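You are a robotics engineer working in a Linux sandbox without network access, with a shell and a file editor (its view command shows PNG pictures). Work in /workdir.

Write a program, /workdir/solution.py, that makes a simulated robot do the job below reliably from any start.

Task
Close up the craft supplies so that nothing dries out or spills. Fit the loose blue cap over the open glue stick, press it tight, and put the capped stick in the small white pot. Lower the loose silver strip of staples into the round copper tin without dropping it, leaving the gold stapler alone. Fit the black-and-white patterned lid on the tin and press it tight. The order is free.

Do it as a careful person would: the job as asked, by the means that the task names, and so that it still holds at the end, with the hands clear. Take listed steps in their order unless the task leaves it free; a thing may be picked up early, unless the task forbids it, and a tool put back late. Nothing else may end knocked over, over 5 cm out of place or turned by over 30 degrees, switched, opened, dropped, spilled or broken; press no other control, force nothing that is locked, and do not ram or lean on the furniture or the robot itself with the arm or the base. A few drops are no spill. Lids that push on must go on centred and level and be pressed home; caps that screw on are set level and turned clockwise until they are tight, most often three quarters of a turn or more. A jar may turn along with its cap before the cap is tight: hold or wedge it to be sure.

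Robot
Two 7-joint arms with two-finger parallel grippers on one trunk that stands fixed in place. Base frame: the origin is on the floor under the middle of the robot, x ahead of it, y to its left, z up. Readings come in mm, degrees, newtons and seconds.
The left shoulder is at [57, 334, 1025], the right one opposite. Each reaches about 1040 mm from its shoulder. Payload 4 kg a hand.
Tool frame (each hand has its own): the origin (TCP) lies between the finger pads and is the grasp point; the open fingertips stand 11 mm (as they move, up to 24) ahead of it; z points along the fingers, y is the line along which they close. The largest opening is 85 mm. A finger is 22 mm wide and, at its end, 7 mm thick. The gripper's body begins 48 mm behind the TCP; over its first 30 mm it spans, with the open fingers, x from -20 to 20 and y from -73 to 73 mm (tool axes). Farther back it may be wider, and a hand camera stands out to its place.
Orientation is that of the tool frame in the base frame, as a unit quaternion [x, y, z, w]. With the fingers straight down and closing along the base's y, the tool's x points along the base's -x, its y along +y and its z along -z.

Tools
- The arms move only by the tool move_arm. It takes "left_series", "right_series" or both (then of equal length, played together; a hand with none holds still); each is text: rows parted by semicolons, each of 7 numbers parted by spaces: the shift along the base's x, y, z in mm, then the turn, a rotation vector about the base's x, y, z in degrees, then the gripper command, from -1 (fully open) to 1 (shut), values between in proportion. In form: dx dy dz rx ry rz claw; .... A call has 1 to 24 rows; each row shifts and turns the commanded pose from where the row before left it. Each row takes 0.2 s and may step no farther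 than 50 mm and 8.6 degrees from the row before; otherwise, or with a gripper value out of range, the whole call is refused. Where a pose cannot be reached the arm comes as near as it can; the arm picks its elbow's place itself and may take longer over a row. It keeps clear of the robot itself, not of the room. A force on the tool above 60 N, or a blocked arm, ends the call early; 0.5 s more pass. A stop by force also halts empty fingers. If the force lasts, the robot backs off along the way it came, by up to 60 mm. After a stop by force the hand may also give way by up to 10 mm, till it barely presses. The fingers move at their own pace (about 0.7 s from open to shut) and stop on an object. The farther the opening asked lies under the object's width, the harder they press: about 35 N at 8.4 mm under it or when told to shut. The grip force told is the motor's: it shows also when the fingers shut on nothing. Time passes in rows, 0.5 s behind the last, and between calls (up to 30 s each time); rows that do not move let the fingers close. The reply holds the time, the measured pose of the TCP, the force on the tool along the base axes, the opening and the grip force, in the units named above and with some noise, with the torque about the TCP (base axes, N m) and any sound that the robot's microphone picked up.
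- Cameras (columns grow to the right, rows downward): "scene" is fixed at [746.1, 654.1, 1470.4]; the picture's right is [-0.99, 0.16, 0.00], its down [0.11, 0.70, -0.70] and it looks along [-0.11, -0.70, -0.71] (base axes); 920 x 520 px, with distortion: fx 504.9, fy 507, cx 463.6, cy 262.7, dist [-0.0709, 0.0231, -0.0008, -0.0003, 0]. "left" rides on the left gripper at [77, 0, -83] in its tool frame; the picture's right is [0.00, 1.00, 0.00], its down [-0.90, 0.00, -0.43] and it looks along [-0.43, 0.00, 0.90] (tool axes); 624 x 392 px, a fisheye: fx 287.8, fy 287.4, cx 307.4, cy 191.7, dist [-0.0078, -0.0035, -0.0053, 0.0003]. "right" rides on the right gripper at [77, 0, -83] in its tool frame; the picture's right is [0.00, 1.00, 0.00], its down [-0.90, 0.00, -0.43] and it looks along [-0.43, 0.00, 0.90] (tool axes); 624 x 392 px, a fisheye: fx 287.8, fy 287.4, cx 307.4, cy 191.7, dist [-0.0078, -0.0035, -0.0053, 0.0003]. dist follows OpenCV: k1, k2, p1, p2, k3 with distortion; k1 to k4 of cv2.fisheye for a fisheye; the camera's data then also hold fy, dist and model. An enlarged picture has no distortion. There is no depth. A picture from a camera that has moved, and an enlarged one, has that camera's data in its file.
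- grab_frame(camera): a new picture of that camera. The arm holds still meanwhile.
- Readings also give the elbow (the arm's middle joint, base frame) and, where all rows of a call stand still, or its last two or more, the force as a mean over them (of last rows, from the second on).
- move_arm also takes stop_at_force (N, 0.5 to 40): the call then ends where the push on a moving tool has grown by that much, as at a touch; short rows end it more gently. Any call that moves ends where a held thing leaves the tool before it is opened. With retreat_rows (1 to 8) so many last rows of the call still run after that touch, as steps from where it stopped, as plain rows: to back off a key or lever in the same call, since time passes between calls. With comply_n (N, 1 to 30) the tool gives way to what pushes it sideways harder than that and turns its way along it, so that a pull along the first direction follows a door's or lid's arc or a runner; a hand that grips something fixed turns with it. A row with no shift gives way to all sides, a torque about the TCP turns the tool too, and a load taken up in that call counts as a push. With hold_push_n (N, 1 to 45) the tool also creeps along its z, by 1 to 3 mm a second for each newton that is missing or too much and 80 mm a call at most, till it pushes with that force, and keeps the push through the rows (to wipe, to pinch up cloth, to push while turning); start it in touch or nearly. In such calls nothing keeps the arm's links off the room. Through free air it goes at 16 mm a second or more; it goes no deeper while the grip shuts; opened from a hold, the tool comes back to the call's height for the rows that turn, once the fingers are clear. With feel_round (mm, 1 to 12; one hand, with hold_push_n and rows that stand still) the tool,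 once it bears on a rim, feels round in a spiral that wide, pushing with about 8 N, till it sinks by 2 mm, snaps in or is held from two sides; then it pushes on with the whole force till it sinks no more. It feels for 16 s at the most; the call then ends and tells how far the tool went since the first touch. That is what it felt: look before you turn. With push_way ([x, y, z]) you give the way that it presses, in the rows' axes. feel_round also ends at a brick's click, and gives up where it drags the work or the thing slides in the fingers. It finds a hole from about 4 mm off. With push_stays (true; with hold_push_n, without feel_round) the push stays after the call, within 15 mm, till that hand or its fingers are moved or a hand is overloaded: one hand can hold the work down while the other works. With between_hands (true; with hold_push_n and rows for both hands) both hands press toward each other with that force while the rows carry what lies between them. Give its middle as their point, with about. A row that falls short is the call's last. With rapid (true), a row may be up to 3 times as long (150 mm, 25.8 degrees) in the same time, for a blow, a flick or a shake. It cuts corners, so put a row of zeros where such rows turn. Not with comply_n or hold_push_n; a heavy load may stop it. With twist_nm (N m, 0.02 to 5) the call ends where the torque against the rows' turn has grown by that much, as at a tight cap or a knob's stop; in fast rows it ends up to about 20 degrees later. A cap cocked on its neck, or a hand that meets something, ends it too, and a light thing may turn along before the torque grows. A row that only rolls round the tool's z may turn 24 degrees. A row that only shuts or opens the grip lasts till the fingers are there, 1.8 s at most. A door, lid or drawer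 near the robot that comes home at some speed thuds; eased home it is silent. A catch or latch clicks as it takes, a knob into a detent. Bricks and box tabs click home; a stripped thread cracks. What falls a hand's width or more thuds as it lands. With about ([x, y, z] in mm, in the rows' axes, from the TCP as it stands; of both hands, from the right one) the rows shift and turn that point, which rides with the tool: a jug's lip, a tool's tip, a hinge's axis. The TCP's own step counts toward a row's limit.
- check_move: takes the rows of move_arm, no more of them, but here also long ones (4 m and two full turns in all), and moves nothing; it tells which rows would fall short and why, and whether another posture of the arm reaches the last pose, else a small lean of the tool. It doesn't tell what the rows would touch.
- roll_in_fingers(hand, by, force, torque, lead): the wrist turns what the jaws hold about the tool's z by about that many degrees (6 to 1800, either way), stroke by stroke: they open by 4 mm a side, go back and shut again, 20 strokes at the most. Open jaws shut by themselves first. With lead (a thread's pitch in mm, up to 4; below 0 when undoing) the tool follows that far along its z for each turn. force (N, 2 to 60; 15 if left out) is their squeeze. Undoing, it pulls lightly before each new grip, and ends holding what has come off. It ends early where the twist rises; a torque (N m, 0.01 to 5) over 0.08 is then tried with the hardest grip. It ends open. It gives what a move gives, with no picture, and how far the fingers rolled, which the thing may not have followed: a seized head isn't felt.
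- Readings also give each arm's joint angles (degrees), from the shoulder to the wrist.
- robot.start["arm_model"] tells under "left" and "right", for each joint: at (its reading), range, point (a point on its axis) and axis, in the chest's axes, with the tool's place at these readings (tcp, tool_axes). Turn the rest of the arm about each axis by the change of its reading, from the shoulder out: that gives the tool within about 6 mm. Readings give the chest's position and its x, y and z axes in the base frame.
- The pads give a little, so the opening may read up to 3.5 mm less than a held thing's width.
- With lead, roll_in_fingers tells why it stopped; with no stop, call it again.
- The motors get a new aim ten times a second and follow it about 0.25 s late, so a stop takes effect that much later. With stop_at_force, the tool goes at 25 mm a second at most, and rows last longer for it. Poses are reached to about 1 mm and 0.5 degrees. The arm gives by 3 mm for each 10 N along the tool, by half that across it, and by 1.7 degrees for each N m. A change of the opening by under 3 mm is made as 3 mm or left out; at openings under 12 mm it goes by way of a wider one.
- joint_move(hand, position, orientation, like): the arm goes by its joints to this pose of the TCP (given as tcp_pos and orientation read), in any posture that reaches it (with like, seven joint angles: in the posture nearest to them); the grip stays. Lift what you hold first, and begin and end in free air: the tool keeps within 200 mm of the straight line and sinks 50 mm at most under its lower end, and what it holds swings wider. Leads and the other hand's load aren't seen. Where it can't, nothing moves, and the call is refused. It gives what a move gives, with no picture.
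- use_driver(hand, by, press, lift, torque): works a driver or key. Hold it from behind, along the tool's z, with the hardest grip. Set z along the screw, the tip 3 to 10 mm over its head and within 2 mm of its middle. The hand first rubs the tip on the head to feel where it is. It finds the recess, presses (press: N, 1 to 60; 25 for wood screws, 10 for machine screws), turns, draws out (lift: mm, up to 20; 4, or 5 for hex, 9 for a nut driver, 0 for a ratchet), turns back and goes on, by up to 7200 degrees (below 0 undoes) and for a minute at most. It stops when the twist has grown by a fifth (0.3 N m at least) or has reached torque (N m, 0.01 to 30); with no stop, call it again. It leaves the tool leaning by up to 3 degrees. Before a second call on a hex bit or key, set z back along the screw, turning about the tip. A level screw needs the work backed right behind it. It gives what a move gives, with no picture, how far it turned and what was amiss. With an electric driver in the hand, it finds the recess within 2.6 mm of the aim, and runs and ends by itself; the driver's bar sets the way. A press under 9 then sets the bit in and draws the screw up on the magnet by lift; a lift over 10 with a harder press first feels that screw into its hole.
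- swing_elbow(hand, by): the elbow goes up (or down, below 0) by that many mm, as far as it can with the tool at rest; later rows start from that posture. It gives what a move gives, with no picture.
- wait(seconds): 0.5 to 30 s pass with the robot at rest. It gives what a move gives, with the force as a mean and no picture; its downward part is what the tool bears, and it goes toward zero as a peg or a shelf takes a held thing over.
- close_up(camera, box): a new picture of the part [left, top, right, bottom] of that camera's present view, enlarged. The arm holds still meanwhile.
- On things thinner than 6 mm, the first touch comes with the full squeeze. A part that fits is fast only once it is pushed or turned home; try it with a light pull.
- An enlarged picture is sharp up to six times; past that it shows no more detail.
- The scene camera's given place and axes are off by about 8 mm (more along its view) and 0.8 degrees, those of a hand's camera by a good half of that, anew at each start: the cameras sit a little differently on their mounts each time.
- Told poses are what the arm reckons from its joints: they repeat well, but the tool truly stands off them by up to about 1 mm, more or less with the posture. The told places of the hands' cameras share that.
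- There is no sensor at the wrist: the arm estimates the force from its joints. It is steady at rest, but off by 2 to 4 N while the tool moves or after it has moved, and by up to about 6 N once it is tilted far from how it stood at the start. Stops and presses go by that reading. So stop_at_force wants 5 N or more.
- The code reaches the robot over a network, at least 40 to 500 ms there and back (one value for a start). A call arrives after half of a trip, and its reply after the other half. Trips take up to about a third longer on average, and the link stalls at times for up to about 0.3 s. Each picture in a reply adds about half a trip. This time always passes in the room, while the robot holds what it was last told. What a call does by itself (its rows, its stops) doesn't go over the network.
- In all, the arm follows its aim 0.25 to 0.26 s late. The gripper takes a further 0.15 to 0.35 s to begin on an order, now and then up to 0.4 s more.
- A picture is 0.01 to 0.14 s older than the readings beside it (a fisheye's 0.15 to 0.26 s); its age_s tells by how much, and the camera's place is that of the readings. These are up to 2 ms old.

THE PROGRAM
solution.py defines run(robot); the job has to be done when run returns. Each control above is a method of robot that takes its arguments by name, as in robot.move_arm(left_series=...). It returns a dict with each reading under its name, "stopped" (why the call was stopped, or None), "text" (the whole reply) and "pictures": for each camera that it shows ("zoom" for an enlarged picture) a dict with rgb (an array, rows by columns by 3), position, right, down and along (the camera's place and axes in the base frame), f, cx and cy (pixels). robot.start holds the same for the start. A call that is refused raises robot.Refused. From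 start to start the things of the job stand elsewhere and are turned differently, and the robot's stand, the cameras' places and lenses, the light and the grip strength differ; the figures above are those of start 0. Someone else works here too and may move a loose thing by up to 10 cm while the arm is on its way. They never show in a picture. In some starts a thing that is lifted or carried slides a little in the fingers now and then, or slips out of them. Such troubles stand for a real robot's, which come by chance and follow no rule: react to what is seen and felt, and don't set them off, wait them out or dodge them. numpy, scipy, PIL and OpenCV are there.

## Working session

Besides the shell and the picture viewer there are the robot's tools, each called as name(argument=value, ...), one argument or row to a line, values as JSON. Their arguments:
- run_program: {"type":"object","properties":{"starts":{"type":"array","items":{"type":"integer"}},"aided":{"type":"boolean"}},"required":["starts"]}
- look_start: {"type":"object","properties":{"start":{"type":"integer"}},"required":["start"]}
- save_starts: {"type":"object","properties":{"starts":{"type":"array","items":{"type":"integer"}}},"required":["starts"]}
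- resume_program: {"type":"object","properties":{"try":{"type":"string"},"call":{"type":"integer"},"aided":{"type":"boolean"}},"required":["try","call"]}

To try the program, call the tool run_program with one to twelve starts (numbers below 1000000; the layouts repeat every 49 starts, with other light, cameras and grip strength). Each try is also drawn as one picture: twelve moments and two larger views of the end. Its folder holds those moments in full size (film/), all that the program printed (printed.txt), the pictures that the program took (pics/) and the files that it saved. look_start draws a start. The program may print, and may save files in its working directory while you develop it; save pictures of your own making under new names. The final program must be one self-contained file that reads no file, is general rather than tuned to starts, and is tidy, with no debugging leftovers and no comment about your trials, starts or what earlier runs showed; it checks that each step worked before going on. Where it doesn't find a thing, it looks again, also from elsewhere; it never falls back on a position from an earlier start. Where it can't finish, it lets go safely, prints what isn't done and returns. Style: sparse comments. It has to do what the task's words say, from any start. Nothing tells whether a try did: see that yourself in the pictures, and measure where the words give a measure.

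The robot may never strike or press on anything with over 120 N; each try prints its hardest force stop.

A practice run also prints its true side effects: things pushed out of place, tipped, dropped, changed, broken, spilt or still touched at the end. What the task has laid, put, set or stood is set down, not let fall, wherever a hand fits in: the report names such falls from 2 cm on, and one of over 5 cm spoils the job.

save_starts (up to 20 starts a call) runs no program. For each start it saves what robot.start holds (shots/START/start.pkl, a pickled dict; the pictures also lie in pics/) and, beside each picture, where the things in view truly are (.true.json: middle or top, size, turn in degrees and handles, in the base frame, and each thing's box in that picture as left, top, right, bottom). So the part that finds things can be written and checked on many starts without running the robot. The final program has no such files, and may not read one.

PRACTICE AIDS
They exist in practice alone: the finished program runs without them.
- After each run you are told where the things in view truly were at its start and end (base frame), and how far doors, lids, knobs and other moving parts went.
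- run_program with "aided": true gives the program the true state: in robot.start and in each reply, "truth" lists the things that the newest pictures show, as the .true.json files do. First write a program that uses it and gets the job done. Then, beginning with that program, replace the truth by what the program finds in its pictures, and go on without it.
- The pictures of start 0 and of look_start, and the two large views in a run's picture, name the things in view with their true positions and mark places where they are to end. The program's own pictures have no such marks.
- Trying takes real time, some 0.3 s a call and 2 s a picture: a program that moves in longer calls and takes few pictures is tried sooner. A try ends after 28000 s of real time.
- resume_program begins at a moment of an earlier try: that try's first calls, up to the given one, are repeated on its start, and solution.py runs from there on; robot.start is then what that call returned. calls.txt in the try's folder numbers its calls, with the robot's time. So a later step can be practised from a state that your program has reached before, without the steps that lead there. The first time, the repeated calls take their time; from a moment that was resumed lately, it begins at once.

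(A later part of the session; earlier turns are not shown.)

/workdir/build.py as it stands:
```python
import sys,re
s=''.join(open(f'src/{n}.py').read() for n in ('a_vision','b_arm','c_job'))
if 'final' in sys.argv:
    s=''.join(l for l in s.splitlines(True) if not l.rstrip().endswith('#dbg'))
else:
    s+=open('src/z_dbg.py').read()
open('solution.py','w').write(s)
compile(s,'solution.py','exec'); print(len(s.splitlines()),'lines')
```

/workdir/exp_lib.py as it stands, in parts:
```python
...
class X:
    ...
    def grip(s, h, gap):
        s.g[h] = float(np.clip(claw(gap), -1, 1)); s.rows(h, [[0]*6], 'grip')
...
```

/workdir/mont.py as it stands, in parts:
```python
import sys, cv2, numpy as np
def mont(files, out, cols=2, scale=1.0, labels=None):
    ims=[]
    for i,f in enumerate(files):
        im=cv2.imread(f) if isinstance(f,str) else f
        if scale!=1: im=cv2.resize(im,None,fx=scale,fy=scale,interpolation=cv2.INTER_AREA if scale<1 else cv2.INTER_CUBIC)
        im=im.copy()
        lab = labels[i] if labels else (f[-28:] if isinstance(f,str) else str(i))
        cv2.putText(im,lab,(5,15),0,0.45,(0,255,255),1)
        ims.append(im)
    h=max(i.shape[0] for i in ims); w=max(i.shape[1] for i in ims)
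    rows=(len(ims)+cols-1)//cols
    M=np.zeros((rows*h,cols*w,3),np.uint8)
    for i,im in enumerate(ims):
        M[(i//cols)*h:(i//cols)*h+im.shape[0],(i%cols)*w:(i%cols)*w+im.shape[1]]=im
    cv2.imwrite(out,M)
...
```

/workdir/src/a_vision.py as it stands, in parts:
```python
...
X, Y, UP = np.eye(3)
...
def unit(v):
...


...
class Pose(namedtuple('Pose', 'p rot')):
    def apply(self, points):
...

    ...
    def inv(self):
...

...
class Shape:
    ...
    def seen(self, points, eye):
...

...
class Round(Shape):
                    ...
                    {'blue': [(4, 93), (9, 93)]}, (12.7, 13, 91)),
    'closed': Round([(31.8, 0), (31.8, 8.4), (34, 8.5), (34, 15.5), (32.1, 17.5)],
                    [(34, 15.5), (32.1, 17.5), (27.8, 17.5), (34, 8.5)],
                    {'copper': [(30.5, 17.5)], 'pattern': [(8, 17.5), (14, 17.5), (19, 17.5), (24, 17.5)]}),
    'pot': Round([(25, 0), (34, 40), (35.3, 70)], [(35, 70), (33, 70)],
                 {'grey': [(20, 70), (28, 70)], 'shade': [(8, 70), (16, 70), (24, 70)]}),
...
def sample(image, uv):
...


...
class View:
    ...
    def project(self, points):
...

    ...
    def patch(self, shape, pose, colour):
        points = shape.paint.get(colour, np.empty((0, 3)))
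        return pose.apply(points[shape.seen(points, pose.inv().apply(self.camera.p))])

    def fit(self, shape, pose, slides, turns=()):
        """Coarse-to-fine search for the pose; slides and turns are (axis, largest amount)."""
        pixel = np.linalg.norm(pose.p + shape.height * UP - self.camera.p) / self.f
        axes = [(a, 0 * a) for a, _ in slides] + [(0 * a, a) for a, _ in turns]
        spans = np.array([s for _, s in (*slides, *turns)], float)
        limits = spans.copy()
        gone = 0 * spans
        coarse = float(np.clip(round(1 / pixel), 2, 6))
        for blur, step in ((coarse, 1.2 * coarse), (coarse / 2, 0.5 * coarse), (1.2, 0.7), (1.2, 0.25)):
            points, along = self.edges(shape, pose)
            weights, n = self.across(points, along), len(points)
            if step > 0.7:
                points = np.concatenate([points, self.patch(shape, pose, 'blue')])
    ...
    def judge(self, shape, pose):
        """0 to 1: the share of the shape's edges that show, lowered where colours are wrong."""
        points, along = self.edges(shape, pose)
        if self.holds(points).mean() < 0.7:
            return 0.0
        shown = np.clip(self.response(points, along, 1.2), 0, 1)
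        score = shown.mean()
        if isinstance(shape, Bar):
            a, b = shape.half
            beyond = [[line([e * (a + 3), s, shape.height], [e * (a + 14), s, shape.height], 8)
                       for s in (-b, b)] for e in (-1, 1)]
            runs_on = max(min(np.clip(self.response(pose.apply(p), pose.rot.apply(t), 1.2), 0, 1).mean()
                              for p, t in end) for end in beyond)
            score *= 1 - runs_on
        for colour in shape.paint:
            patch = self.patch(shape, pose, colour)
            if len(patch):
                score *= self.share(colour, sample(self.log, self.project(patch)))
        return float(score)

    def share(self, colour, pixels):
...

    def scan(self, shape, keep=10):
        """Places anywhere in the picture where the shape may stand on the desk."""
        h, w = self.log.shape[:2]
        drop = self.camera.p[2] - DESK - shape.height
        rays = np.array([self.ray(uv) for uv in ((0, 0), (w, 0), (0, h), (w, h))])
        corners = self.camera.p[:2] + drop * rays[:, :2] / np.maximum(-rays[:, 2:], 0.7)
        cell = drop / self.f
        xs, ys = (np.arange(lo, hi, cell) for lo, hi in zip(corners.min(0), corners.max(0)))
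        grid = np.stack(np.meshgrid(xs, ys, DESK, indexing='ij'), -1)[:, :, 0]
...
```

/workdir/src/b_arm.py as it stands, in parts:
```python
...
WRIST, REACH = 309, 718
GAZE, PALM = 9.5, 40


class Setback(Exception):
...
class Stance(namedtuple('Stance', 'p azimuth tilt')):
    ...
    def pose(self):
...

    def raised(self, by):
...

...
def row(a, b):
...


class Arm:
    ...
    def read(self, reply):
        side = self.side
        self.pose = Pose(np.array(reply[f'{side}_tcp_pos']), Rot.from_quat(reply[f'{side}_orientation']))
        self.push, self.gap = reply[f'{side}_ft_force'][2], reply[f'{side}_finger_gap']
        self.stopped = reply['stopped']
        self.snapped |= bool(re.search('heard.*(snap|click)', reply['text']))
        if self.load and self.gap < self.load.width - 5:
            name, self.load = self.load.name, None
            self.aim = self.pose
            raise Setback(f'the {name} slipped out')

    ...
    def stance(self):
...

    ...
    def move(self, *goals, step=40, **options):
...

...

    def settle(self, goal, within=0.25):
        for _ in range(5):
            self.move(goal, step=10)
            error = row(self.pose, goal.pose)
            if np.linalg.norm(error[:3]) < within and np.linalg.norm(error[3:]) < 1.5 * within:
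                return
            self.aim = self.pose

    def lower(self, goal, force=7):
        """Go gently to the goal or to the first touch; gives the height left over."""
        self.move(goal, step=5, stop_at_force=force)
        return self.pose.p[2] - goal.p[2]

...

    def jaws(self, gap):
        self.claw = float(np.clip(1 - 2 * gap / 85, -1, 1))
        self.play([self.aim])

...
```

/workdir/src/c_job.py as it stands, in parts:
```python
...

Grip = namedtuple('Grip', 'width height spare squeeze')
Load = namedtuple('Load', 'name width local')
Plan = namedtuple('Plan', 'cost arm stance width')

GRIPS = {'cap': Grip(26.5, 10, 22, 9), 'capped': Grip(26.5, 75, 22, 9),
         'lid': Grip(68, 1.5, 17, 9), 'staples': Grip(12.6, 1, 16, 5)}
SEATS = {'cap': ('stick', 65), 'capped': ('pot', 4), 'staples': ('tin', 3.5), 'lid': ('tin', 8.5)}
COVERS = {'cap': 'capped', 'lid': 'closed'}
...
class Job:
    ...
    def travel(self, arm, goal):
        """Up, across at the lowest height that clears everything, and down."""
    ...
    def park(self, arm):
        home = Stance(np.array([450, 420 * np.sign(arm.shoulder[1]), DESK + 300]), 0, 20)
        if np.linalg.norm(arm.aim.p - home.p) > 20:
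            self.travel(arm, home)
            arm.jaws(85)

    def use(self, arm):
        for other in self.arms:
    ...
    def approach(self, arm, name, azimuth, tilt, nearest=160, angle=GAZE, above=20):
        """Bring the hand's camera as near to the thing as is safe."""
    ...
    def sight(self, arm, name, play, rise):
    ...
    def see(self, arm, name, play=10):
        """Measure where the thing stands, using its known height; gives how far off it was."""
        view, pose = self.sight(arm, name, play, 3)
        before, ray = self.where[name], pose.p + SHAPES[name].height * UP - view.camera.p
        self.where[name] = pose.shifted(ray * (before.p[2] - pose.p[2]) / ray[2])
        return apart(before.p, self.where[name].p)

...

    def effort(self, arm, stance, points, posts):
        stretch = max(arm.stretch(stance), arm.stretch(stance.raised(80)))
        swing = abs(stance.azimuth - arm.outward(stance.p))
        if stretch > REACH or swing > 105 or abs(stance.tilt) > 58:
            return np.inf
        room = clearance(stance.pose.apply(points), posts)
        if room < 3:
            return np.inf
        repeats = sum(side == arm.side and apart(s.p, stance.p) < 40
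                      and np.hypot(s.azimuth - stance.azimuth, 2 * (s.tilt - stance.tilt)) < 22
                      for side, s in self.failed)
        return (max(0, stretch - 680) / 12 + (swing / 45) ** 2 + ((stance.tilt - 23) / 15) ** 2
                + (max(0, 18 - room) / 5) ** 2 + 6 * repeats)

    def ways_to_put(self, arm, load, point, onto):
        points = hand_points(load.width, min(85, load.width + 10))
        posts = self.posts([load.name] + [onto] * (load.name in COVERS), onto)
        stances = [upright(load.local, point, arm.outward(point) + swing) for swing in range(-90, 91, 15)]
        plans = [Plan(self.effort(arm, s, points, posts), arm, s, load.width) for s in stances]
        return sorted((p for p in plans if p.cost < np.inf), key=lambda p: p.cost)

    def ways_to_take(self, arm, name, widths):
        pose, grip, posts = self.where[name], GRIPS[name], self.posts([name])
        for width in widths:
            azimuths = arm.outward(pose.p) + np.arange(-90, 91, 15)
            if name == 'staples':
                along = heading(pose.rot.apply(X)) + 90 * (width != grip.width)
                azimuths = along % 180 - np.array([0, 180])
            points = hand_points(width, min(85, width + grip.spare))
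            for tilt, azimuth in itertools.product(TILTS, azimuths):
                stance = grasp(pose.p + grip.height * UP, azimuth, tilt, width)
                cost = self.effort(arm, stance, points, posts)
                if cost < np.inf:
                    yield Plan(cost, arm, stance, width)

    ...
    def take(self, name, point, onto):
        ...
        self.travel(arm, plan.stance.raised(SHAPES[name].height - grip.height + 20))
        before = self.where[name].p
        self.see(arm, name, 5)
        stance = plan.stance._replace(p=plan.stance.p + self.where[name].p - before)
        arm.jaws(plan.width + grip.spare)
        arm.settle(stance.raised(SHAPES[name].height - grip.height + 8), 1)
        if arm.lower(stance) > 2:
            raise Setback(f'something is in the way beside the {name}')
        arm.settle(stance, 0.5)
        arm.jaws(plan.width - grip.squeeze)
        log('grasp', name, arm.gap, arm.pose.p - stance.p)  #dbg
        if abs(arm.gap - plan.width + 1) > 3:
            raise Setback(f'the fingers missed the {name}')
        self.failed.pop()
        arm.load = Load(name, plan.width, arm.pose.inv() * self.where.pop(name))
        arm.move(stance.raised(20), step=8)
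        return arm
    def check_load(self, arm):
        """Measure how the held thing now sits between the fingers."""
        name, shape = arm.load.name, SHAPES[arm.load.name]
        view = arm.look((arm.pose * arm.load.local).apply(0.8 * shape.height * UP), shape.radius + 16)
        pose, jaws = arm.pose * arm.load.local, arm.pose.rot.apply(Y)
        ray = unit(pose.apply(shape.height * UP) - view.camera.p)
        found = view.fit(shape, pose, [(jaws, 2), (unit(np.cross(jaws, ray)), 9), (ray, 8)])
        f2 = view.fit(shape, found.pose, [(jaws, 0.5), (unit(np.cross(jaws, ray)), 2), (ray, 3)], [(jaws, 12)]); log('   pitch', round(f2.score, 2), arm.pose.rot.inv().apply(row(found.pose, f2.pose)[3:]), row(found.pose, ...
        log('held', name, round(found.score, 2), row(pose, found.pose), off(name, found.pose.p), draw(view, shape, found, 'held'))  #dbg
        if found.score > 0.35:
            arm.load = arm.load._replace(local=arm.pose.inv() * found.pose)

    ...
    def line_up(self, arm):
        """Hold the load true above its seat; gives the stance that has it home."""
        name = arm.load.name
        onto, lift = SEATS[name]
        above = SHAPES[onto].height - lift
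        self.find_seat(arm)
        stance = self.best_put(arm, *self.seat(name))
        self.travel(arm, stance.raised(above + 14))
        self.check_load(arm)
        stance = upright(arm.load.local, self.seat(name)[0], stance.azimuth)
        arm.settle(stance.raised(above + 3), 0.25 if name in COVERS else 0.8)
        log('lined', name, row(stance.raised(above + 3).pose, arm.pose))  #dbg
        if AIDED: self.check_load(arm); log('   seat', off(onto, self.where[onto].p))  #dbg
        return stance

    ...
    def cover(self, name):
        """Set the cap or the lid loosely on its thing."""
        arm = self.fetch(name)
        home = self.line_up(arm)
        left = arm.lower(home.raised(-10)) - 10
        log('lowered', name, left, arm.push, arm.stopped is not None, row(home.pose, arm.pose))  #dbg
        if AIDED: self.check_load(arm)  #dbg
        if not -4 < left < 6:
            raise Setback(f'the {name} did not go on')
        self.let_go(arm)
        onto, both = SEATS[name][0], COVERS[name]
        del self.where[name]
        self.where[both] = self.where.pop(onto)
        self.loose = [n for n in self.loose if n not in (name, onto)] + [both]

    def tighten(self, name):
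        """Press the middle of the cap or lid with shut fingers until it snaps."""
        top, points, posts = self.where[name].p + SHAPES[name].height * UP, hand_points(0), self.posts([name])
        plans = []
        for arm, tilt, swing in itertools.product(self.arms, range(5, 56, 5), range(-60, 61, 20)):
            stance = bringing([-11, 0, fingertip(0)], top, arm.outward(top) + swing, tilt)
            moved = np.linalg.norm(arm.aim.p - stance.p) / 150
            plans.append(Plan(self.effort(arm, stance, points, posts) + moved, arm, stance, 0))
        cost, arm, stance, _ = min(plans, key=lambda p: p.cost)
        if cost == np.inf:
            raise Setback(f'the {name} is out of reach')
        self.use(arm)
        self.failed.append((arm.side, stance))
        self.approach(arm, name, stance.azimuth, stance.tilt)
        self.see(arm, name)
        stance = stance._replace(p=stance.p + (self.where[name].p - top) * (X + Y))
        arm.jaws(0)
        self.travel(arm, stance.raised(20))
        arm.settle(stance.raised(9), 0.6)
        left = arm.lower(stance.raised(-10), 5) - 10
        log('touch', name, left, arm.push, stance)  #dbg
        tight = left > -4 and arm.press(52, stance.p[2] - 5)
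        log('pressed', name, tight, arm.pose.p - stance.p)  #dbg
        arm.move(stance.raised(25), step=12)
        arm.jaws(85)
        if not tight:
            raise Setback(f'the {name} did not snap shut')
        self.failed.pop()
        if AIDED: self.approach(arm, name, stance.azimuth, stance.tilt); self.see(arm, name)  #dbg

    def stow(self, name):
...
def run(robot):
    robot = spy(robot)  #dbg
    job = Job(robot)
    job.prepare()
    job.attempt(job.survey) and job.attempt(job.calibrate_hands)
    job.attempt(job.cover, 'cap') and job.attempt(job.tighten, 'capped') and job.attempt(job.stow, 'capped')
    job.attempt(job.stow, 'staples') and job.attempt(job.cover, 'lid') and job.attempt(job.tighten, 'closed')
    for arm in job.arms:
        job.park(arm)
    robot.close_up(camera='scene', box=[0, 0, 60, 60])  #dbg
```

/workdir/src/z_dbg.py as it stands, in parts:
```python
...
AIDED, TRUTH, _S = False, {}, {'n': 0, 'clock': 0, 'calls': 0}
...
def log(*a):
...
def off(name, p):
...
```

```bash
cd /workdir && for d in runs/013_*; do echo $d; grep calib $d/log.txt; sed -n '/===== cover/,$p' $d/log.txt | grep -v "pitch\|plan" | cut -c1-150; done
```

```text
runs/013_start3
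22 40s ===== calibrate_hands
40 76s calib right [   3.12   -0.89    1.86   -0.22    0.16    0.58  729.   -140.07] [0.35 0.34 1.01]
60 107s calib left [  1.85  -2.63   0.79  -0.29   0.09   0.15 690.89 188.24] [0.35 0.1  0.51]
60 107s ===== cover cap
66 116s review stick 0.08 err[ 0.1 -4.2] tilt0 z[750.0, 831.0]
66 116s spot stick []
66 116s !!!!! the stick is not where it was
66 116s ===== cover cap
82 139s spot lid [(0.92, ([689., 189.]))] err[-1.9 -1.4] tilt0 z[750.0, 759.0]
82 139s spot tin [(0.76, ([789., 285.]))] err[-2.   0.6] tilt0 z[750.0, 766.0]
82 139s spot cap [(0.77, ([ 731., -137.]))] err[1.  3.2] tilt0 z[750.0, 778.0]
82 139s spot stick [(0.49, ([ 655., -253.]))] err[-1.4 -0.1] tilt0 z[750.0, 831.0]
82 139s spot pot [(0.91, ([712.,  57.])), (0.53, ([885., -74.]))] err[-1.2  0.7] tilt0 z[750.0, 820.0]
82 139s spot staples [(0.68, ([588., 179.])), (0.42, ([1021., -358.]))] err[-0.4 -3. ] tilt0 z[750.0, 756.0]
86 154s review stick 0.00 err[ 1.5 -1.2] tilt0 z[750.0, 831.0]
86 154s spot stick []
86 154s !!!!! the stick is not where it was
86 154s ===== cover cap
102 178s spot lid [(0.93, ([689., 188.]))] err[-2.2 -1.5] tilt0 z[750.0, 759.0]
102 178s spot tin [(0.75, ([793., 282.]))] err[ 2.  -2.3] tilt0 z[750.0, 766.0]
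102 178s spot cap [(0.78, ([ 731., -137.]))] err[0.9 3.1] tilt0 z[750.0, 778.0]
102 178s spot stick [(0.51, ([ 655., -253.]))] err[-1.2  0.3] tilt0 z[750.0, 831.0]
102 178s spot pot [(0.88, ([712.,  57.])), (0.55, ([888., -75.]))] err[-0.8  0.7] tilt0 z[750.0, 820.0]
102 178s spot staples [(0.7, ([588., 179.])), (0.4, ([709.,  35.]))] err[-0.3 -3.2] tilt0 z[750.0, 756.0]
106 193s review stick 0.00 err[ 1.3 -2. ] tilt0 z[750.0, 831.0]
106 193s spot stick []
106 193s !!!!! the stick is not where it was
106 193s ===== stow staples
118 210s see staples left 0.98 [587.54 180.27 750.51] err[-0.5 -1.7] tilt0 z[750.0, 756.0]
122 214s see staples left 0.95 [587.49 180.12 750.86] err[-0.5 -1.9] tilt0 z[750.0, 756.0]
131 227s grasp staples 12.60 [-0.8   0.6  -0.26]
136 233s see tin left 0.99 [790.61 281.86 751.15] err[-0.4 -2.1] tilt0 z[750.0, 766.0]
140 238s held staples 0.78 [-0.61 -1.51  0.55  0.    0.    0.  ] err[-0.6 -1.7] tilt1 z[781.0, 787.0]
141 240s lined staples [ 0.07  0.1   0.34 -0.08  0.23  0.07]
143 241s held staples 0.75 [-0.1   0.38  7.88  0.    0.    0.  ] err[-0.  -2.3] tilt1 z[769.0, 776.0]
143 241s    seat err[ 0.  -2.1] tilt0 z[750.0, 766.0]
144 244s down staples 1.04 True
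150 251s see staples left 0.80 [790.57 283.04 759.55] err[-1.4 -2. ] tilt0 z[754.0, 760.0]
150 251s ===== cover lid
160 263s see lid left 0.98 [690.99 188.1  749.94] err[-0.  -1.9] tilt0 z[750.0, 759.0]
164 266s see lid left 0.97 [690.65 188.38 750.39] err[-0.4 -1.6] tilt0 z[750.0, 759.0]
173 278s grasp lid 68.10 [0.04 0.16 1.91]
178 283s see tin left 0.99 [790.79 282.04 751.39] err[-0.2 -2. ] tilt0 z[750.0, 766.0]
182 287s held lid 0.95 [ 2.25 -0.59 -1.58  0.    0.    0.  ] err[ 0.1 -2. ] tilt2 z[776.0, 789.0]
187 293s lined lid [-0.22  0.47 -0.28 -0.21  0.02 -0.05]
189 294s held lid 0.94 [0.05 0.07 0.34 0.   0.   0.  ] err[ 0.4 -1.4] tilt2 z[767.0, 779.0]
189 294s    seat err[ 0.2 -2. ] tilt0 z[750.0, 766.0]
190 297s lowered lid 3.92 4.90 True [-0.12 -0.03  3.92 -0.21  0.02 -0.05]
192 298s held lid 0.95 [ 0.    0.18 -0.19  0.    0.    0.  ] err[ 0.2 -1.9] tilt2 z[761.0, 773.0]
195 302s ===== tighten closed
198 306s see closed left 0.97 [791.17 281.6  753.04] err[ 0.2 -2.4] tilt0 z[762.0, 771.0]
206 316s touch closed 3.19 1.70 <[792. 282. 794.] az-4 t25>
207 317s   press [ 0.9  -0.1   0.   -0.   -0.11  0.  ] 1.80 0.00 False
208 318s   press [ 1.   -0.1  -0.1  -0.03 -0.22  0.11] 3.90 0.00 False
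209 319s   press [ 1.   -0.2  -0.2  -0.04 -0.47  0.11] 6.40 0.00 False
210 320s   press [ 1.3  -0.2  -0.5  -0.02  0.14  0.11] 9.80 0.00 False
211 321s   press [ 1.1  -0.2  -0.5  -0.03 -0.22  0.11] 10.90 0.00 False
212 322s   press [ 1.1  -0.5  -0.7   0.19 -0.48 -0.42] 14.30 0.00 False
213 323s    heard: snap
213 323s   press [ 0.6   0.   -1.8  -0.14 -0.22  0.09] 18.90 0.00 True
214 325s pressed closed True [0.5  0.65 2.09]
219 331s see closed left 0.97 [791.43 281.78 752.39] err[ 0.4 -2.2] tilt0 z[761.0, 770.0]
```

```bash
cd /workdir/runs/013_start3 && grep "pitch\|plan" log.txt | cut -c1-150; awk '$1>=165 && $1<=194' trace.txt | cut -c1-200; awk '$1<=60' trace.txt | grep -v " 0 \[" | sed 's/\[[^]]*\]//' | awk 'NR%3==1' | cut -c1-170
```

```text
60 107s plan cap right 0.04 <[ 727. -132.  786.] az17 t25> 26.50 <[ 654. -247.  851.] az8 t25>
82 139s plan cap right 0.04 <[ 728. -138.  786.] az16 t25> 26.50 <[ 651. -254.  851.] az7 t25>
102 178s plan cap right 0.04 <[ 728. -138.  786.] az16 t25> 26.50 <[ 651. -253.  851.] az7 t25>
106 193s plan staples left 7.60 <[583. 182. 778.] az-38 t30> 12.60 <[788. 282. 781.] az-4 t30>
118 210s plan staples left 7.46 <[583. 184. 778.] az-39 t30> 12.60 <[788. 281. 781.] az11 t30>
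140 238s    pitch 0.78 [-0.    0.26 -0.  ] [0.05 0.01 0.12]
143 241s    pitch 0.83 [  0.   -10.21  -0.  ] [-0.69 -0.09 -2.11]
150 251s plan lid left 0.04 <[690. 188. 771.] az-13 t25> 68 <[790. 282. 780.] az-4 t25>
160 263s plan lid left 0.04 <[690. 188. 771.] az-13 t25> 68 <[790. 282. 780.] az-4 t25>
182 287s    pitch 0.95 [ 0.    0.36 -0.  ] [ 0.06 -0.01  0.09]
189 294s    pitch 0.96 [ 0.    0.84 -0.  ] [ 0.05 -0.06  0.44]
192 298s    pitch 0.96 [-0.   -0.75  0.  ] [-0.03 -0.04 -0.08]
165 l 1 [0. 0. 0. 0. 0. 0.] [689.4, 188.6, 799.0] [ -0.13 -25.37 -13.04] [2.3, -0.6, 1.9] 85.1 0.0 [ -8  52 -35  91  63  29 -50]
166 l 2 [ -0.41   0.3  -12.     0.     0.     0.  ] [689.1, 188.7, 787.2] [ -0.14 -25.23 -13.02] [2.6, -0.8, 3.3] 85.1 0.0 [ -7  53 -34  92  64  27 -51]
167 l 4 [  0.    0.  -15.5   0.    0.    0. ] [689.5, 188.4, 771.2] [ -0.14 -25.23 -13.02] [2.0, 0.5, 1.2] 85.1 0.2 [ -6  54 -31  92  66  25 -53]
168 l 1 [0. 0. 0. 0. 0. 0.] [689.6, 188.5, 771.9] [ -0.13 -25.37 -13.04] [1.9, 0.6, 1.2] 85.1 0.1 [ -6  54 -31  92  66  25 -53]
169 l 1 [ 0.36  0.04 -0.41  0.19  0.34  0.42] [689.4, 189.3, 771.4] [  0.35 -25.07 -12.67] [2.8, -1.8, 2.7] 85.1 0.1 [ -6  54 -31  91  66  26 -53]
170 l 1 [ 0.56 -0.76  0.09 -0.29  0.14 -0.16] [690.3, 188.5, 772.0] [ -0.35 -24.89 -12.27] [2.0, 0.6, 4.1] 85.1 0.0 [ -6  55 -32  91  65  26 -52]
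171 l 1 [-0.34  0.04 -0.51  0.29 -0.17 -0.26] [689.9, 187.7, 770.6] [  0.5  -25.06 -12.82] [3.2, -2.5, 2.7] 85.1 0.0 [ -5  54 -31  91  66  26 -53]
172 l 1 [ 0.06  0.84  0.89 -0.43  0.15 -0.07] [689.9, 188.2, 771.9] [ -0.24 -24.91 -12.77] [1.0, -1.4, 2.3] 85.1 0.0 [ -6  55 -32  91  65  26 -52]
173 l 1 [0. 0. 0. 0. 0. 0.] [690.0, 188.7, 773.4] [  0.26 -24.97 -12.88] [2.0, -1.4, 4.6] 68.1 35.0 [ -6  54 -32  91  65  26 -52]
174 l 3 [ 0.06  0.34 19.59  0.19 -0.14  0.2 ] [690.6, 189.3, 791.6] [  0.05 -24.99 -12.95] [1.0, -1.7, 0.7] 68.1 34.4 [ -8  53 -35  91  64  29 -50]
176 l 7 [24.35 97.13 20.68  0.01  0.03  8.89] [714.7, 285.4, 811.1] [ -0.14 -24.96  -3.61] [0.5, 0.3, 2.1] 67.0 34.5 [-17  53 -36  88  59  32 -45]
177 l 0 [0. 0. 0. 0. 0. 0.] [714.2, 285.9, 811.3] [ -0.11 -24.96  -3.73] [1.1, -0.8, 2.4] 67.0 35.1 [-17  52 -36  88  59  31 -46]
180 l 8 [76.26 -3.33 -8.77  0.    0.    0.03] [791.3, 282.9, 803.3] [ -0.11 -24.96  -3.73] [3.1, 0.4, 1.2] 67.0 34.4 [-14  62 -40  69  56  40 -34]
181 l 0 [0. 0. 0. 0. 0. 0.] [791.3, 282.9, 803.2] [ -0.11 -24.96  -3.73] [3.3, 0.4, 1.3] 67.0 34.6 [-14  62 -40  69  56  40 -34]
183 l 1 [-2.25  0.59 -9.42  0.    0.    0.  ] [788.4, 283.3, 793.6] [ -0.11 -24.96  -3.73] [2.3, -1.1, 2.0] 67.0 34.5 [-14  62 -39  70  56  39 -36]
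184 l 1 [-0.08 -0.37  0.38  0.1  -0.01  0.03] [788.5, 283.3, 793.9] [ -0.11 -24.96  -3.73] [2.2, -1.1, 1.9] 67.0 34.4 [-14  62 -39  70  56  39 -36]
185 l 1 [-0.18 -0.37  0.08  0.1  -0.01  0.03] [788.5, 283.3, 793.9] [ -0.11 -24.96  -3.73] [2.3, -1.2, 2.0] 67.0 34.2 [-14  62 -39  70  56  39 -36]
186 l 1 [-0.18 -0.37  0.08  0.1  -0.01  0.03] [788.8, 282.0, 794.0] [  0.38 -24.83  -3.84] [1.9, -1.7, 0.9] 67.0 34.3 [-14  62 -39  70  56  40 -36]
187 l 1 [-0.48  0.93 -0.02 -0.35 -0.11 -0.07] [788.1, 283.4, 793.7] [ -0.24 -24.97  -3.7 ] [0.7, 0.8, 2.9] 67.0 33.8 [-14  62 -39  70  56  39 -36]
188 l 0 [0. 0. 0. 0. 0. 0.] [787.5, 283.5, 793.8] [ -0.11 -24.96  -3.73] [2.1, 0.4, 1.6] 67.0 35.2 [-14  62 -39  70  56  39 -36]
190 l 5 [  0.22  -0.46 -20.22   0.21  -0.02   0.05] [788.2, 282.9, 787.4] [ -0.24 -24.97  -3.7 ] [1.0, -0.5, 4.9] 67.0 34.4 [-14  63 -39  70  56  38 -36]
191 l 0 [0. 0. 0. 0. 0. 0.] [788.3, 282.8, 787.4] [ -0.26 -24.97  -3.58] [1.3, -0.8, 5.2] 67.0 33.9 [-14  63 -39  70  56  38 -36]
193 l 1 [0. 0. 0. 0. 0. 0.] [787.9, 283.7, 786.2] [  0.28 -24.84  -3.93] [0.3, -1.0, 0.3] 78.8 0.0 [-14  63 -38  70  56  38 -36]
194 l 3 [ 0.    0.   32.5   0.21 -0.01  0.  ] [787.6, 283.4, 818.6] [  0.25 -24.84  -3.81] [2.3, 1.0, 0.8] 78.8 0.1 [-14  60 -40  69  54  42 -34]
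1 l 1  [479.8, 299.3, 1079.5] [   0.      0.11 -180.  ] [0.7, -0.2, 0.6] 85.1 0.0 [-24  19 -40  82  12  83 164]
4 l 1  [480.1, 299.9, 1079.8] [-0.23  0.11 -0.  ] [-0.1, 0.7, -1.3] 85.1 0.1 [-1 15 -7 82  2 82 -6]
7 r 4  [449.6, -420.1, 1050.8] [  0.1  -20.15   0.1 ] [0.7, 1.8, -0.6] 85.1 0.0 [  3   0  20 110  -8  52  22]
12 l 7  [595.5, 230.6, 1069.3] [  0.29 -30.02  -0.2 ] [1.2, -1.8, 0.3] 85.1 0.1 [ 11  13  -4  95  12  43 -22]
17 r 5  [594.5, -291.0, 1070.0] [  0.36 -30.02  -0.45] [-3.2, 0.7, 0.0] 85.1 0.1 [16 11 12 97  0 42 -4]
26 r 7  [681.1, -221.1, 874.3] [ -0.15 -30.13  61.56] [-2.5, 0.1, -1.8] 85.1 0.0 [-21  49 -34  81  -2  40  64]
35 r 7  [640.2, -80.5, 873.5] [ -0.15 -30.17 -28.38] [2.5, 0.1, 0.6] 85.1 0.0 [ 68  59  66  83 -37  47 -35]
42 r 1  [450.1, -418.7, 1049.8] [  0.26 -20.15  -0.16] [-0.5, 0.5, -0.8] 85.1 0.1 [ 50  -3  66 111  -4  51  18]
49 l 4  [702.9, 197.0, 874.3] [ -0.13 -30.05  27.71] [-0.6, 0.8, -0.3] 85.1 0.2 [ 39  46  31  83   0  34 -49]
58 l 4  [698.3, 178.9, 874.1] [ -0.23 -29.81 -52.27] [2.4, -1.0, 3.2] 85.1 0.1 [-27  62 -66  81  50  44  14]
```

```bash
cd /workdir && ls runs/013_start3/pics | tail -22 | tr '\n' ' '; cat runs/013_start3/pics/181_zoom.json; cd runs/013_start3; python3 ../../mont.py ../../tmp/m.png 3 0.9 v178_tin.jpg v182_held.jpg v192_held.jpg v198_closed.jpg v150_staples.jpg v143_held.jpg
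```

```text
183_zoom.json 183_zoom.png 186_zoom.json 186_zoom.png 189_zoom.json 189_zoom.png 194_zoom.json 194_zoom.png 209_zoom.json 209_zoom.png 213_zoom.json 213_zoom.png 221_zoom.json 221_zoom.png 224_zoom.json 224_zoom.png 230_zoom.json 230_zoom.png 253_zoom.json 253_zoom.png 256_zoom.json 256_zoom.png cat: runs/013_start3/pics/181_zoom.json: No such file or directory
```

View /workdir/tmp/m.png

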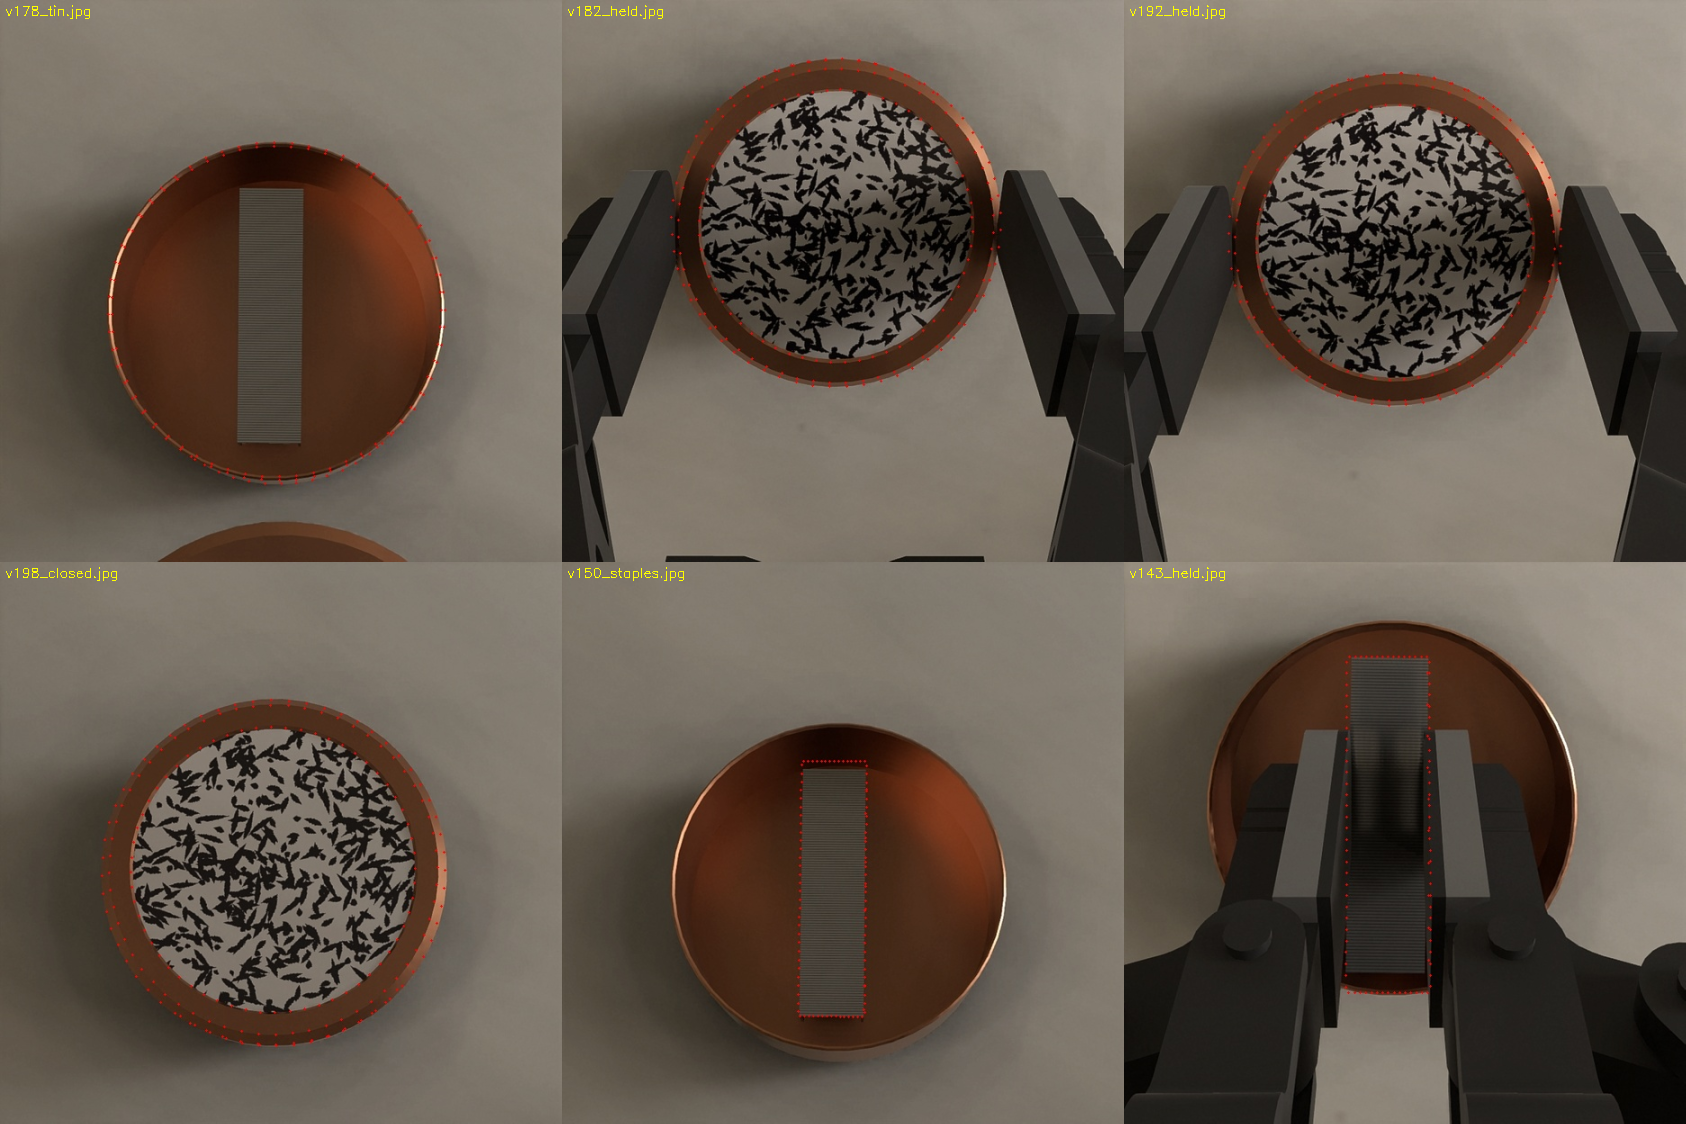

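```bash
cd /workdir && python3 - <<'E'
s=open('src/a_vision.py').read()
s=s.replace("""    'closed': Round([(31.8, 0), (31.8, 8.4), (34, 8.5), (34, 15.5), (32.1, 17.5)],
                    [(34, 15.5), (32.1, 17.5), (27.8, 17.5), (34, 8.5)],
                    {'copper': [(30.5, 17.5)], 'pattern': [(8, 17.5), (14, 17.5), (19, 17.5), (24, 17.5)]}),
""","""    'closed': Round([(31.8, 0), (31.8, 11.9), (34, 12), (34, 19), (32.1, 21)],
                    [(34, 19), (32.1, 21), (27.8, 21), (34, 12)],
                    {'copper': [(30.5, 21)], 'pattern': [(8, 21), (14, 21), (19, 21), (24, 21)]}),
""")
s=s.replace("""        points = shape.paint.get(colour, np.empty((0, 3)))
        return pose.apply(points[shape.seen(points, pose.inv().apply(self.camera.p))])
""","""        points, eye = shape.paint.get(colour, np.empty((0, 3))), pose.inv().apply(self.camera.p)
        normals = np.where(points[:, 2:] < shape.height, unit(points * (X + Y) + 1e-6), UP)
        facing = (normals * unit(eye - points)).sum(1) > 0.15
        return pose.apply(points[facing & shape.seen(points, eye)])
""")
s=s.replace("""            if len(patch):
                score *= self.share(colour, sample(self.log, self.project(patch)))
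""","""            score *= self.share(colour, sample(self.log, self.project(patch))) if len(patch) else 0.85
""")
s=s.replace("""        pixel = np.linalg.norm(pose.p + shape.height * UP - self.camera.p) / self.f
""","""        pixel = np.linalg.norm(pose.p + shape.height * UP - self.camera.p) / self.f
        slides = [slide for slide in slides if slide[1]]
""")
s=s.replace("def scan(self, shape, keep=10)","def scan(self, shape, keep=7)")
open('src/a_vision.py','w').write(s)

s=open('src/b_arm.py').read()
a=s.index("    def settle("); b=s.index("    def lower(")
s=s[:a]+'''    def settle(self, goal, within):
        """Go to the goal and take up what the joints' friction leaves over."""
        self.move(goal, step=10)
        for _ in range(4):
            error = row(self.pose, goal.pose)
            askew = np.linalg.norm(error[3:]) > 0.7
            if np.linalg.norm(error[:3] * [1, 1, 0.6]) < within and not askew:
                return
            self.aim = Pose(goal.p - 0.75 * error[:3], self.pose.rot if askew else self.aim.rot)
            self.move(goal, step=10)

'''+s[b:]
s=s.replace("""        self.stopped = reply['stopped']
""","""        self.joints, self.stopped = np.array(reply[f'{side}_joint angles']), reply['stopped']
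""")
s=s.replace("""    def jaws(self, gap):""","""    def unwind(self):
        \"\"\"Return to an easy posture if the arm's rolling joints have wandered toward their ends.\"\"\"
        if np.abs(self.joints[::2]).max() > 100:
            log('unwind', self.side, self.joints)  #dbg
            try:
                self.read(self.robot.joint_move(hand=self.side, position=self.aim.p.tolist(),
                                                orientation=self.aim.rot.as_quat().tolist(), like=EASY_POSTURE))
            except self.robot.Refused:
                return
            self.aim = self.pose
            log('  ->', self.joints)  #dbg

    def jaws(self, gap):""")
s=s.replace("GAZE, PALM = 9.5, 40\n","GAZE, PALM = 9.5, 40\nEASY_POSTURE = [0, 10, 0, 100, 0, 50, 0]\n")
open('src/b_arm.py','w').write(s)

s=open('src/c_job.py').read()
s=s.replace("'width height spare squeeze'","'width height spare squeeze tilt'")
s=s.replace("""GRIPS = {'cap': Grip(26.5, 10, 22, 9), 'capped': Grip(26.5, 75, 22, 9),
         'lid': Grip(68, 1.5, 17, 9), 'staples': Grip(12.6, 1, 16, 5)}""","""GRIPS = {'cap': Grip(26.5, 10, 22, 9, 22), 'capped': Grip(26.5, 73, 22, 9, 22),
         'lid': Grip(68, 1, 12, 9, 8), 'staples': Grip(12.6, 1, 16, 6, 18)}""")
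s=s.replace("'staples': ('tin', 3.5), 'lid': ('tin', 8.5)","'staples': ('tin', 4), 'lid': ('tin', 12)")
s=s.replace("'cap': ('stick', 65)","'cap': ('stick', 66)")
s=s.replace("def effort(self, arm, stance, points, posts):","def effort(self, arm, stance, points, posts, best_tilt):")
s=s.replace("((stance.tilt - 23) / 15) ** 2","((stance.tilt - best_tilt) / 15) ** 2")
s=s.replace("Plan(self.effort(arm, s, points, posts), arm, s, load.width)","Plan(self.effort(arm, s, points, posts, GRIPS[load.name].tilt), arm, s, load.width)")
s=s.replace("cost = self.effort(arm, stance, points, posts)","cost = self.effort(arm, stance, points, posts, grip.tilt)")
s=s.replace("self.effort(arm, stance, points, posts) + moved","self.effort(arm, stance, points, posts, 18) + moved")
s=s.replace("view, pose = self.sight(arm, name, play, 3)","view, pose = self.sight(arm, name, play, 3 * (name != 'staples'))")
s=s.replace("(unit(np.cross(jaws, ray)), 9), (ray, 8)])\n","(unit(np.cross(jaws, ray)), 9), (ray, 8 * (name != 'staples'))])\n")
s=s.replace("""            self.travel(arm, home)
            arm.jaws(85)
""","""            self.travel(arm, home)
            arm.jaws(85)
            arm.unwind()
""")
s=s.replace("0.25 if name in COVERS else 0.8","0.4 if name in COVERS else 1")
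s=s.replace("arm.settle(stance, 0.5)","arm.settle(stance, 0.7)").replace("arm.settle(stance.raised(9), 0.6)","arm.settle(stance.raised(8), 0.8)")
s=s.replace("""; log('   pitch', round(f2.score, 2), arm.pose.rot.inv().apply(row(found.pose, f2.pose)[3:]), row(found.pose, f2.pose)[:3])  #dbg""","""; log('   pitch', round(f2.score, 2), arm.pose.rot.inv().apply(row(found.pose, f2.pose)[3:])) if name == 'lid' else 0  #dbg""")
s=s.replace("""        f2 = view.fit(shape, found.pose, [(jaws, 0.5), (unit(np.cross(jaws, ray)), 2), (ray, 3)], [(jaws, 12)]);""","""        f2 = name == 'lid' and view.fit(shape, found.pose, [(jaws, 0.5), (unit(np.cross(jaws, ray)), 1), (ray, 1)], [(jaws, 8), (np.cross(jaws, UP), 8)]);""")
s=s.replace("""        if AIDED: self.check_load(arm); log('   seat', off(onto, self.where[onto].p))  #dbg
""","")
s=s.replace("""        if AIDED: self.check_load(arm)  #dbg
""","")
s=s.replace("""        if AIDED: self.approach(arm, name, stance.azimuth, stance.tilt); self.see(arm, name)  #dbg
""","")
s=s.replace("""    robot.close_up(camera='scene', box=[0, 0, 60, 60])  #dbg
""","")
open('src/c_job.py','w').write(s)
E
python3 build.py; python3 t3.py | cut -c1-260
```

```text
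1072 lines
0 9.7s lid [0.96] bad (0,) | tin [0.77] bad (0.27, (705, 265)) | cap [0.73, 0.46] bad (0.54, (631, 601)) | stick [0.59] bad (0.18, (826, -186)) | pot [0.94] bad (0.66, (804, 144)) | staples [0.74] bad (0.39, (1046, 155))
3 9.6s lid [0.93] bad (0,) | tin [0.77] bad (0.22, (687, 190)) | cap [0.8] bad (0.27, (1013, 307)) | stick [0.58] bad (0.16, (729, -132)) | pot [0.9] bad (0.53, (888, -67)) | staples [0.68] bad (0.41, (1018, -350))
7 9.7s lid [0.92] bad (0,) | tin [0.78] bad (0.28, (615, -26)) | cap [0.8] bad (0.31, (589, -215)) | stick [0.6] bad (0.27, (736, -237)) | pot [0.76] bad (0.57, (892, -158)) | staples [0.75] bad (0.3, (1029, 227))
14 9.9s lid [0.91] bad (0,) | tin [0.82] bad (0.2, (655, 13)) | cap [0.65] bad (0.3, (995, -246)) | stick [0.57] bad (0.14, (785, -235)) | pot [0.88] bad (0.63, (822, -55)) | staples [0.72] bad (0.38, (796, -371))
29 9.9s lid [0.93, 0.47] bad (0,) | tin [0.89] bad (0.27, (706, 42)) | cap [0.73] bad (0.56, (815, -197)) | stick [0.45] bad (0.28, (816, -192)) | pot [0.9] bad (0.54, (965, -118)) | staples [0.74] bad (0.42, (1044, 147))
48 9.4s lid [0.92] bad (0,) | tin [0.82] bad (0.27, (702, 3)) | cap [0.76] bad (0.56, (813, -219)) | stick [0.58] bad (0.17, (824, -235)) | pot [0.86] bad (0.54, (867, -93)) | staples [0.79] bad (0.35, (1040, 105))
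```

run_program(
  starts=[3,5,9],
  aided=true,
)

```text
start 3: the program ran to its end; ended at 354 s after 255 calls; force stops 0; side effects: none; picture: runs/014_start3/film.png
truly, at the start (base frame, mm): glue stick middle [656.0, -253.0, 790.0], turned -6.0 degrees; white cup top [713.0, 56.0, 754.0], turned -6.0 degrees; staple strip middle [588.0, 182.0, 753.0], turned -39.0 degrees; copper tin top [791.0, 284.0, 751.0], turned 0.0 degrees; round copper tin middle [791.0, 284.0, 758.0], turned 0.0 degrees; glue cap middle [730.0, -140.0, 764.0], turned -90.0 degrees; small white pot middle [713.0, 56.0, 785.0], turned -6.0 degrees; patterned tin lid middle [691.0, 190.0, 754.0], turned -90.0 degrees
truly, at the end (base frame, mm): glue stick middle [712.0, 56.0, 794.0], turned 18.0 degrees; white cup top [713.0, 56.0, 754.0], turned -6.0 degrees; staple strip middle [792.0, 283.0, 757.0], turned -3.0 degrees; copper tin top [792.0, 284.0, 751.0], turned 0.0 degrees; round copper tin middle [792.0, 284.0, 758.0], turned 0.0 degrees
truly, parts that move: bead page marker turns from -100 (shut) to 100 (open) degrees: 0.4 at the start, 0.4 to 0.4 on the way, 0.4 at the end; bead page marker turns from -100 (shut) to 100 (open) degrees: 0.4 at the start, 0.4 to 0.4 on the way, 0.4 at the end; squared page turns from 0 (shut) to 180 (open) degrees: 180 at the start, 180 to 180 on the way, 180 at the end; journal front cover turns from 0 (shut) to 180 (open) degrees: 180 at the start, 180 to 180 on the way, 180 at the end

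start 5: the program ran to its end; ended at 354 s after 265 calls; force stops 0; side effects: none; picture: runs/014_start5/film.png
truly, at the start (base frame, mm): glue stick middle [652.0, 12.0, 790.0], turned -71.0 degrees; white cup top [846.0, 11.0, 754.0], turned 176.0 degrees; staple strip middle [819.0, -127.0, 753.0], turned 122.0 degrees; copper tin top [720.0, 202.0, 751.0], turned -7.0 degrees; round copper tin middle [720.0, 202.0, 758.0], turned -7.0 degrees
truly, at the end (base frame, mm): glue stick middle [846.0, 10.0, 794.0], turned -77.0 degrees; white cup top [846.0, 11.0, 754.0], turned 176.0 degrees; staple strip middle [729.0, -9.0, 753.0], turned 160.0 degrees; copper tin top [720.0, 202.0, 751.0], turned -7.0 degrees; round copper tin middle [720.0, 202.0, 758.0], turned -7.0 degrees
truly, parts that move: bead page marker turns from -100 (shut) to 100 (open) degrees: 0.4 at the start, 0.4 to 0.4 on the way, 0.4 at the end; bead page marker turns from -100 (shut) to 100 (open) degrees: 0.4 at the start, 0.4 to 0.4 on the way, 0.4 at the end; squared page turns from 0 (shut) to 180 (open) degrees: 180 at the start, 180 to 180 on the way, 180 at the end; journal front cover turns from 0 (shut) to 180 (open) degrees: 180 at the start, 180 to 180 on the way, 180 at the end; checked page turns from 0 (shut) to 180 (open) degrees: -0 at the start, -0 to -0 on the way, -0 at the end
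the staples is out of reach
the staples is out of reach
the staples is out of reach

start 9: the program ran to its end; ended at 347 s after 241 calls; force stops 0; side effects: none; picture: runs/014_start9/film.png
truly, at the start (base frame, mm): glue stick middle [640.0, -208.0, 790.0], turned -31.0 degrees; white cup top [805.0, -95.0, 754.0], turned 45.0 degrees; staple strip middle [712.0, 171.0, 753.0], turned -65.0 degrees; copper tin top [840.0, 174.0, 751.0], turned 148.0 degrees; round copper tin middle [840.0, 174.0, 758.0], turned 148.0 degrees
truly, at the end (base frame, mm): glue stick middle [806.0, -96.0, 794.0], turned -24.0 degrees; white cup top [805.0, -95.0, 754.0], turned 45.0 degrees; staple strip middle [712.0, 171.0, 753.0], turned -65.0 degrees; copper tin top [840.0, 174.0, 751.0], turned 148.0 degrees; round copper tin middle [840.0, 174.0, 758.0], turned 148.0 degrees
truly, parts that move: bead page marker turns from -100 (shut) to 100 (open) degrees: 0.4 at the start, 0.4 to 0.4 on the way, 0.4 at the end; bead page marker turns from -100 (shut) to 100 (open) degrees: 0.4 at the start, 0.4 to 0.4 on the way, 0.4 at the end; bead page marker turns from -100 (shut) to 100 (open) degrees: 0.4 at the start, 0.4 to 0.4 on the way, 0.4 at the end
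the views of the cap disagree
the views of the cap disagree
the views of the cap disagree
the staples is out of reach
the staples is out of reach
the staples is out of reach
```

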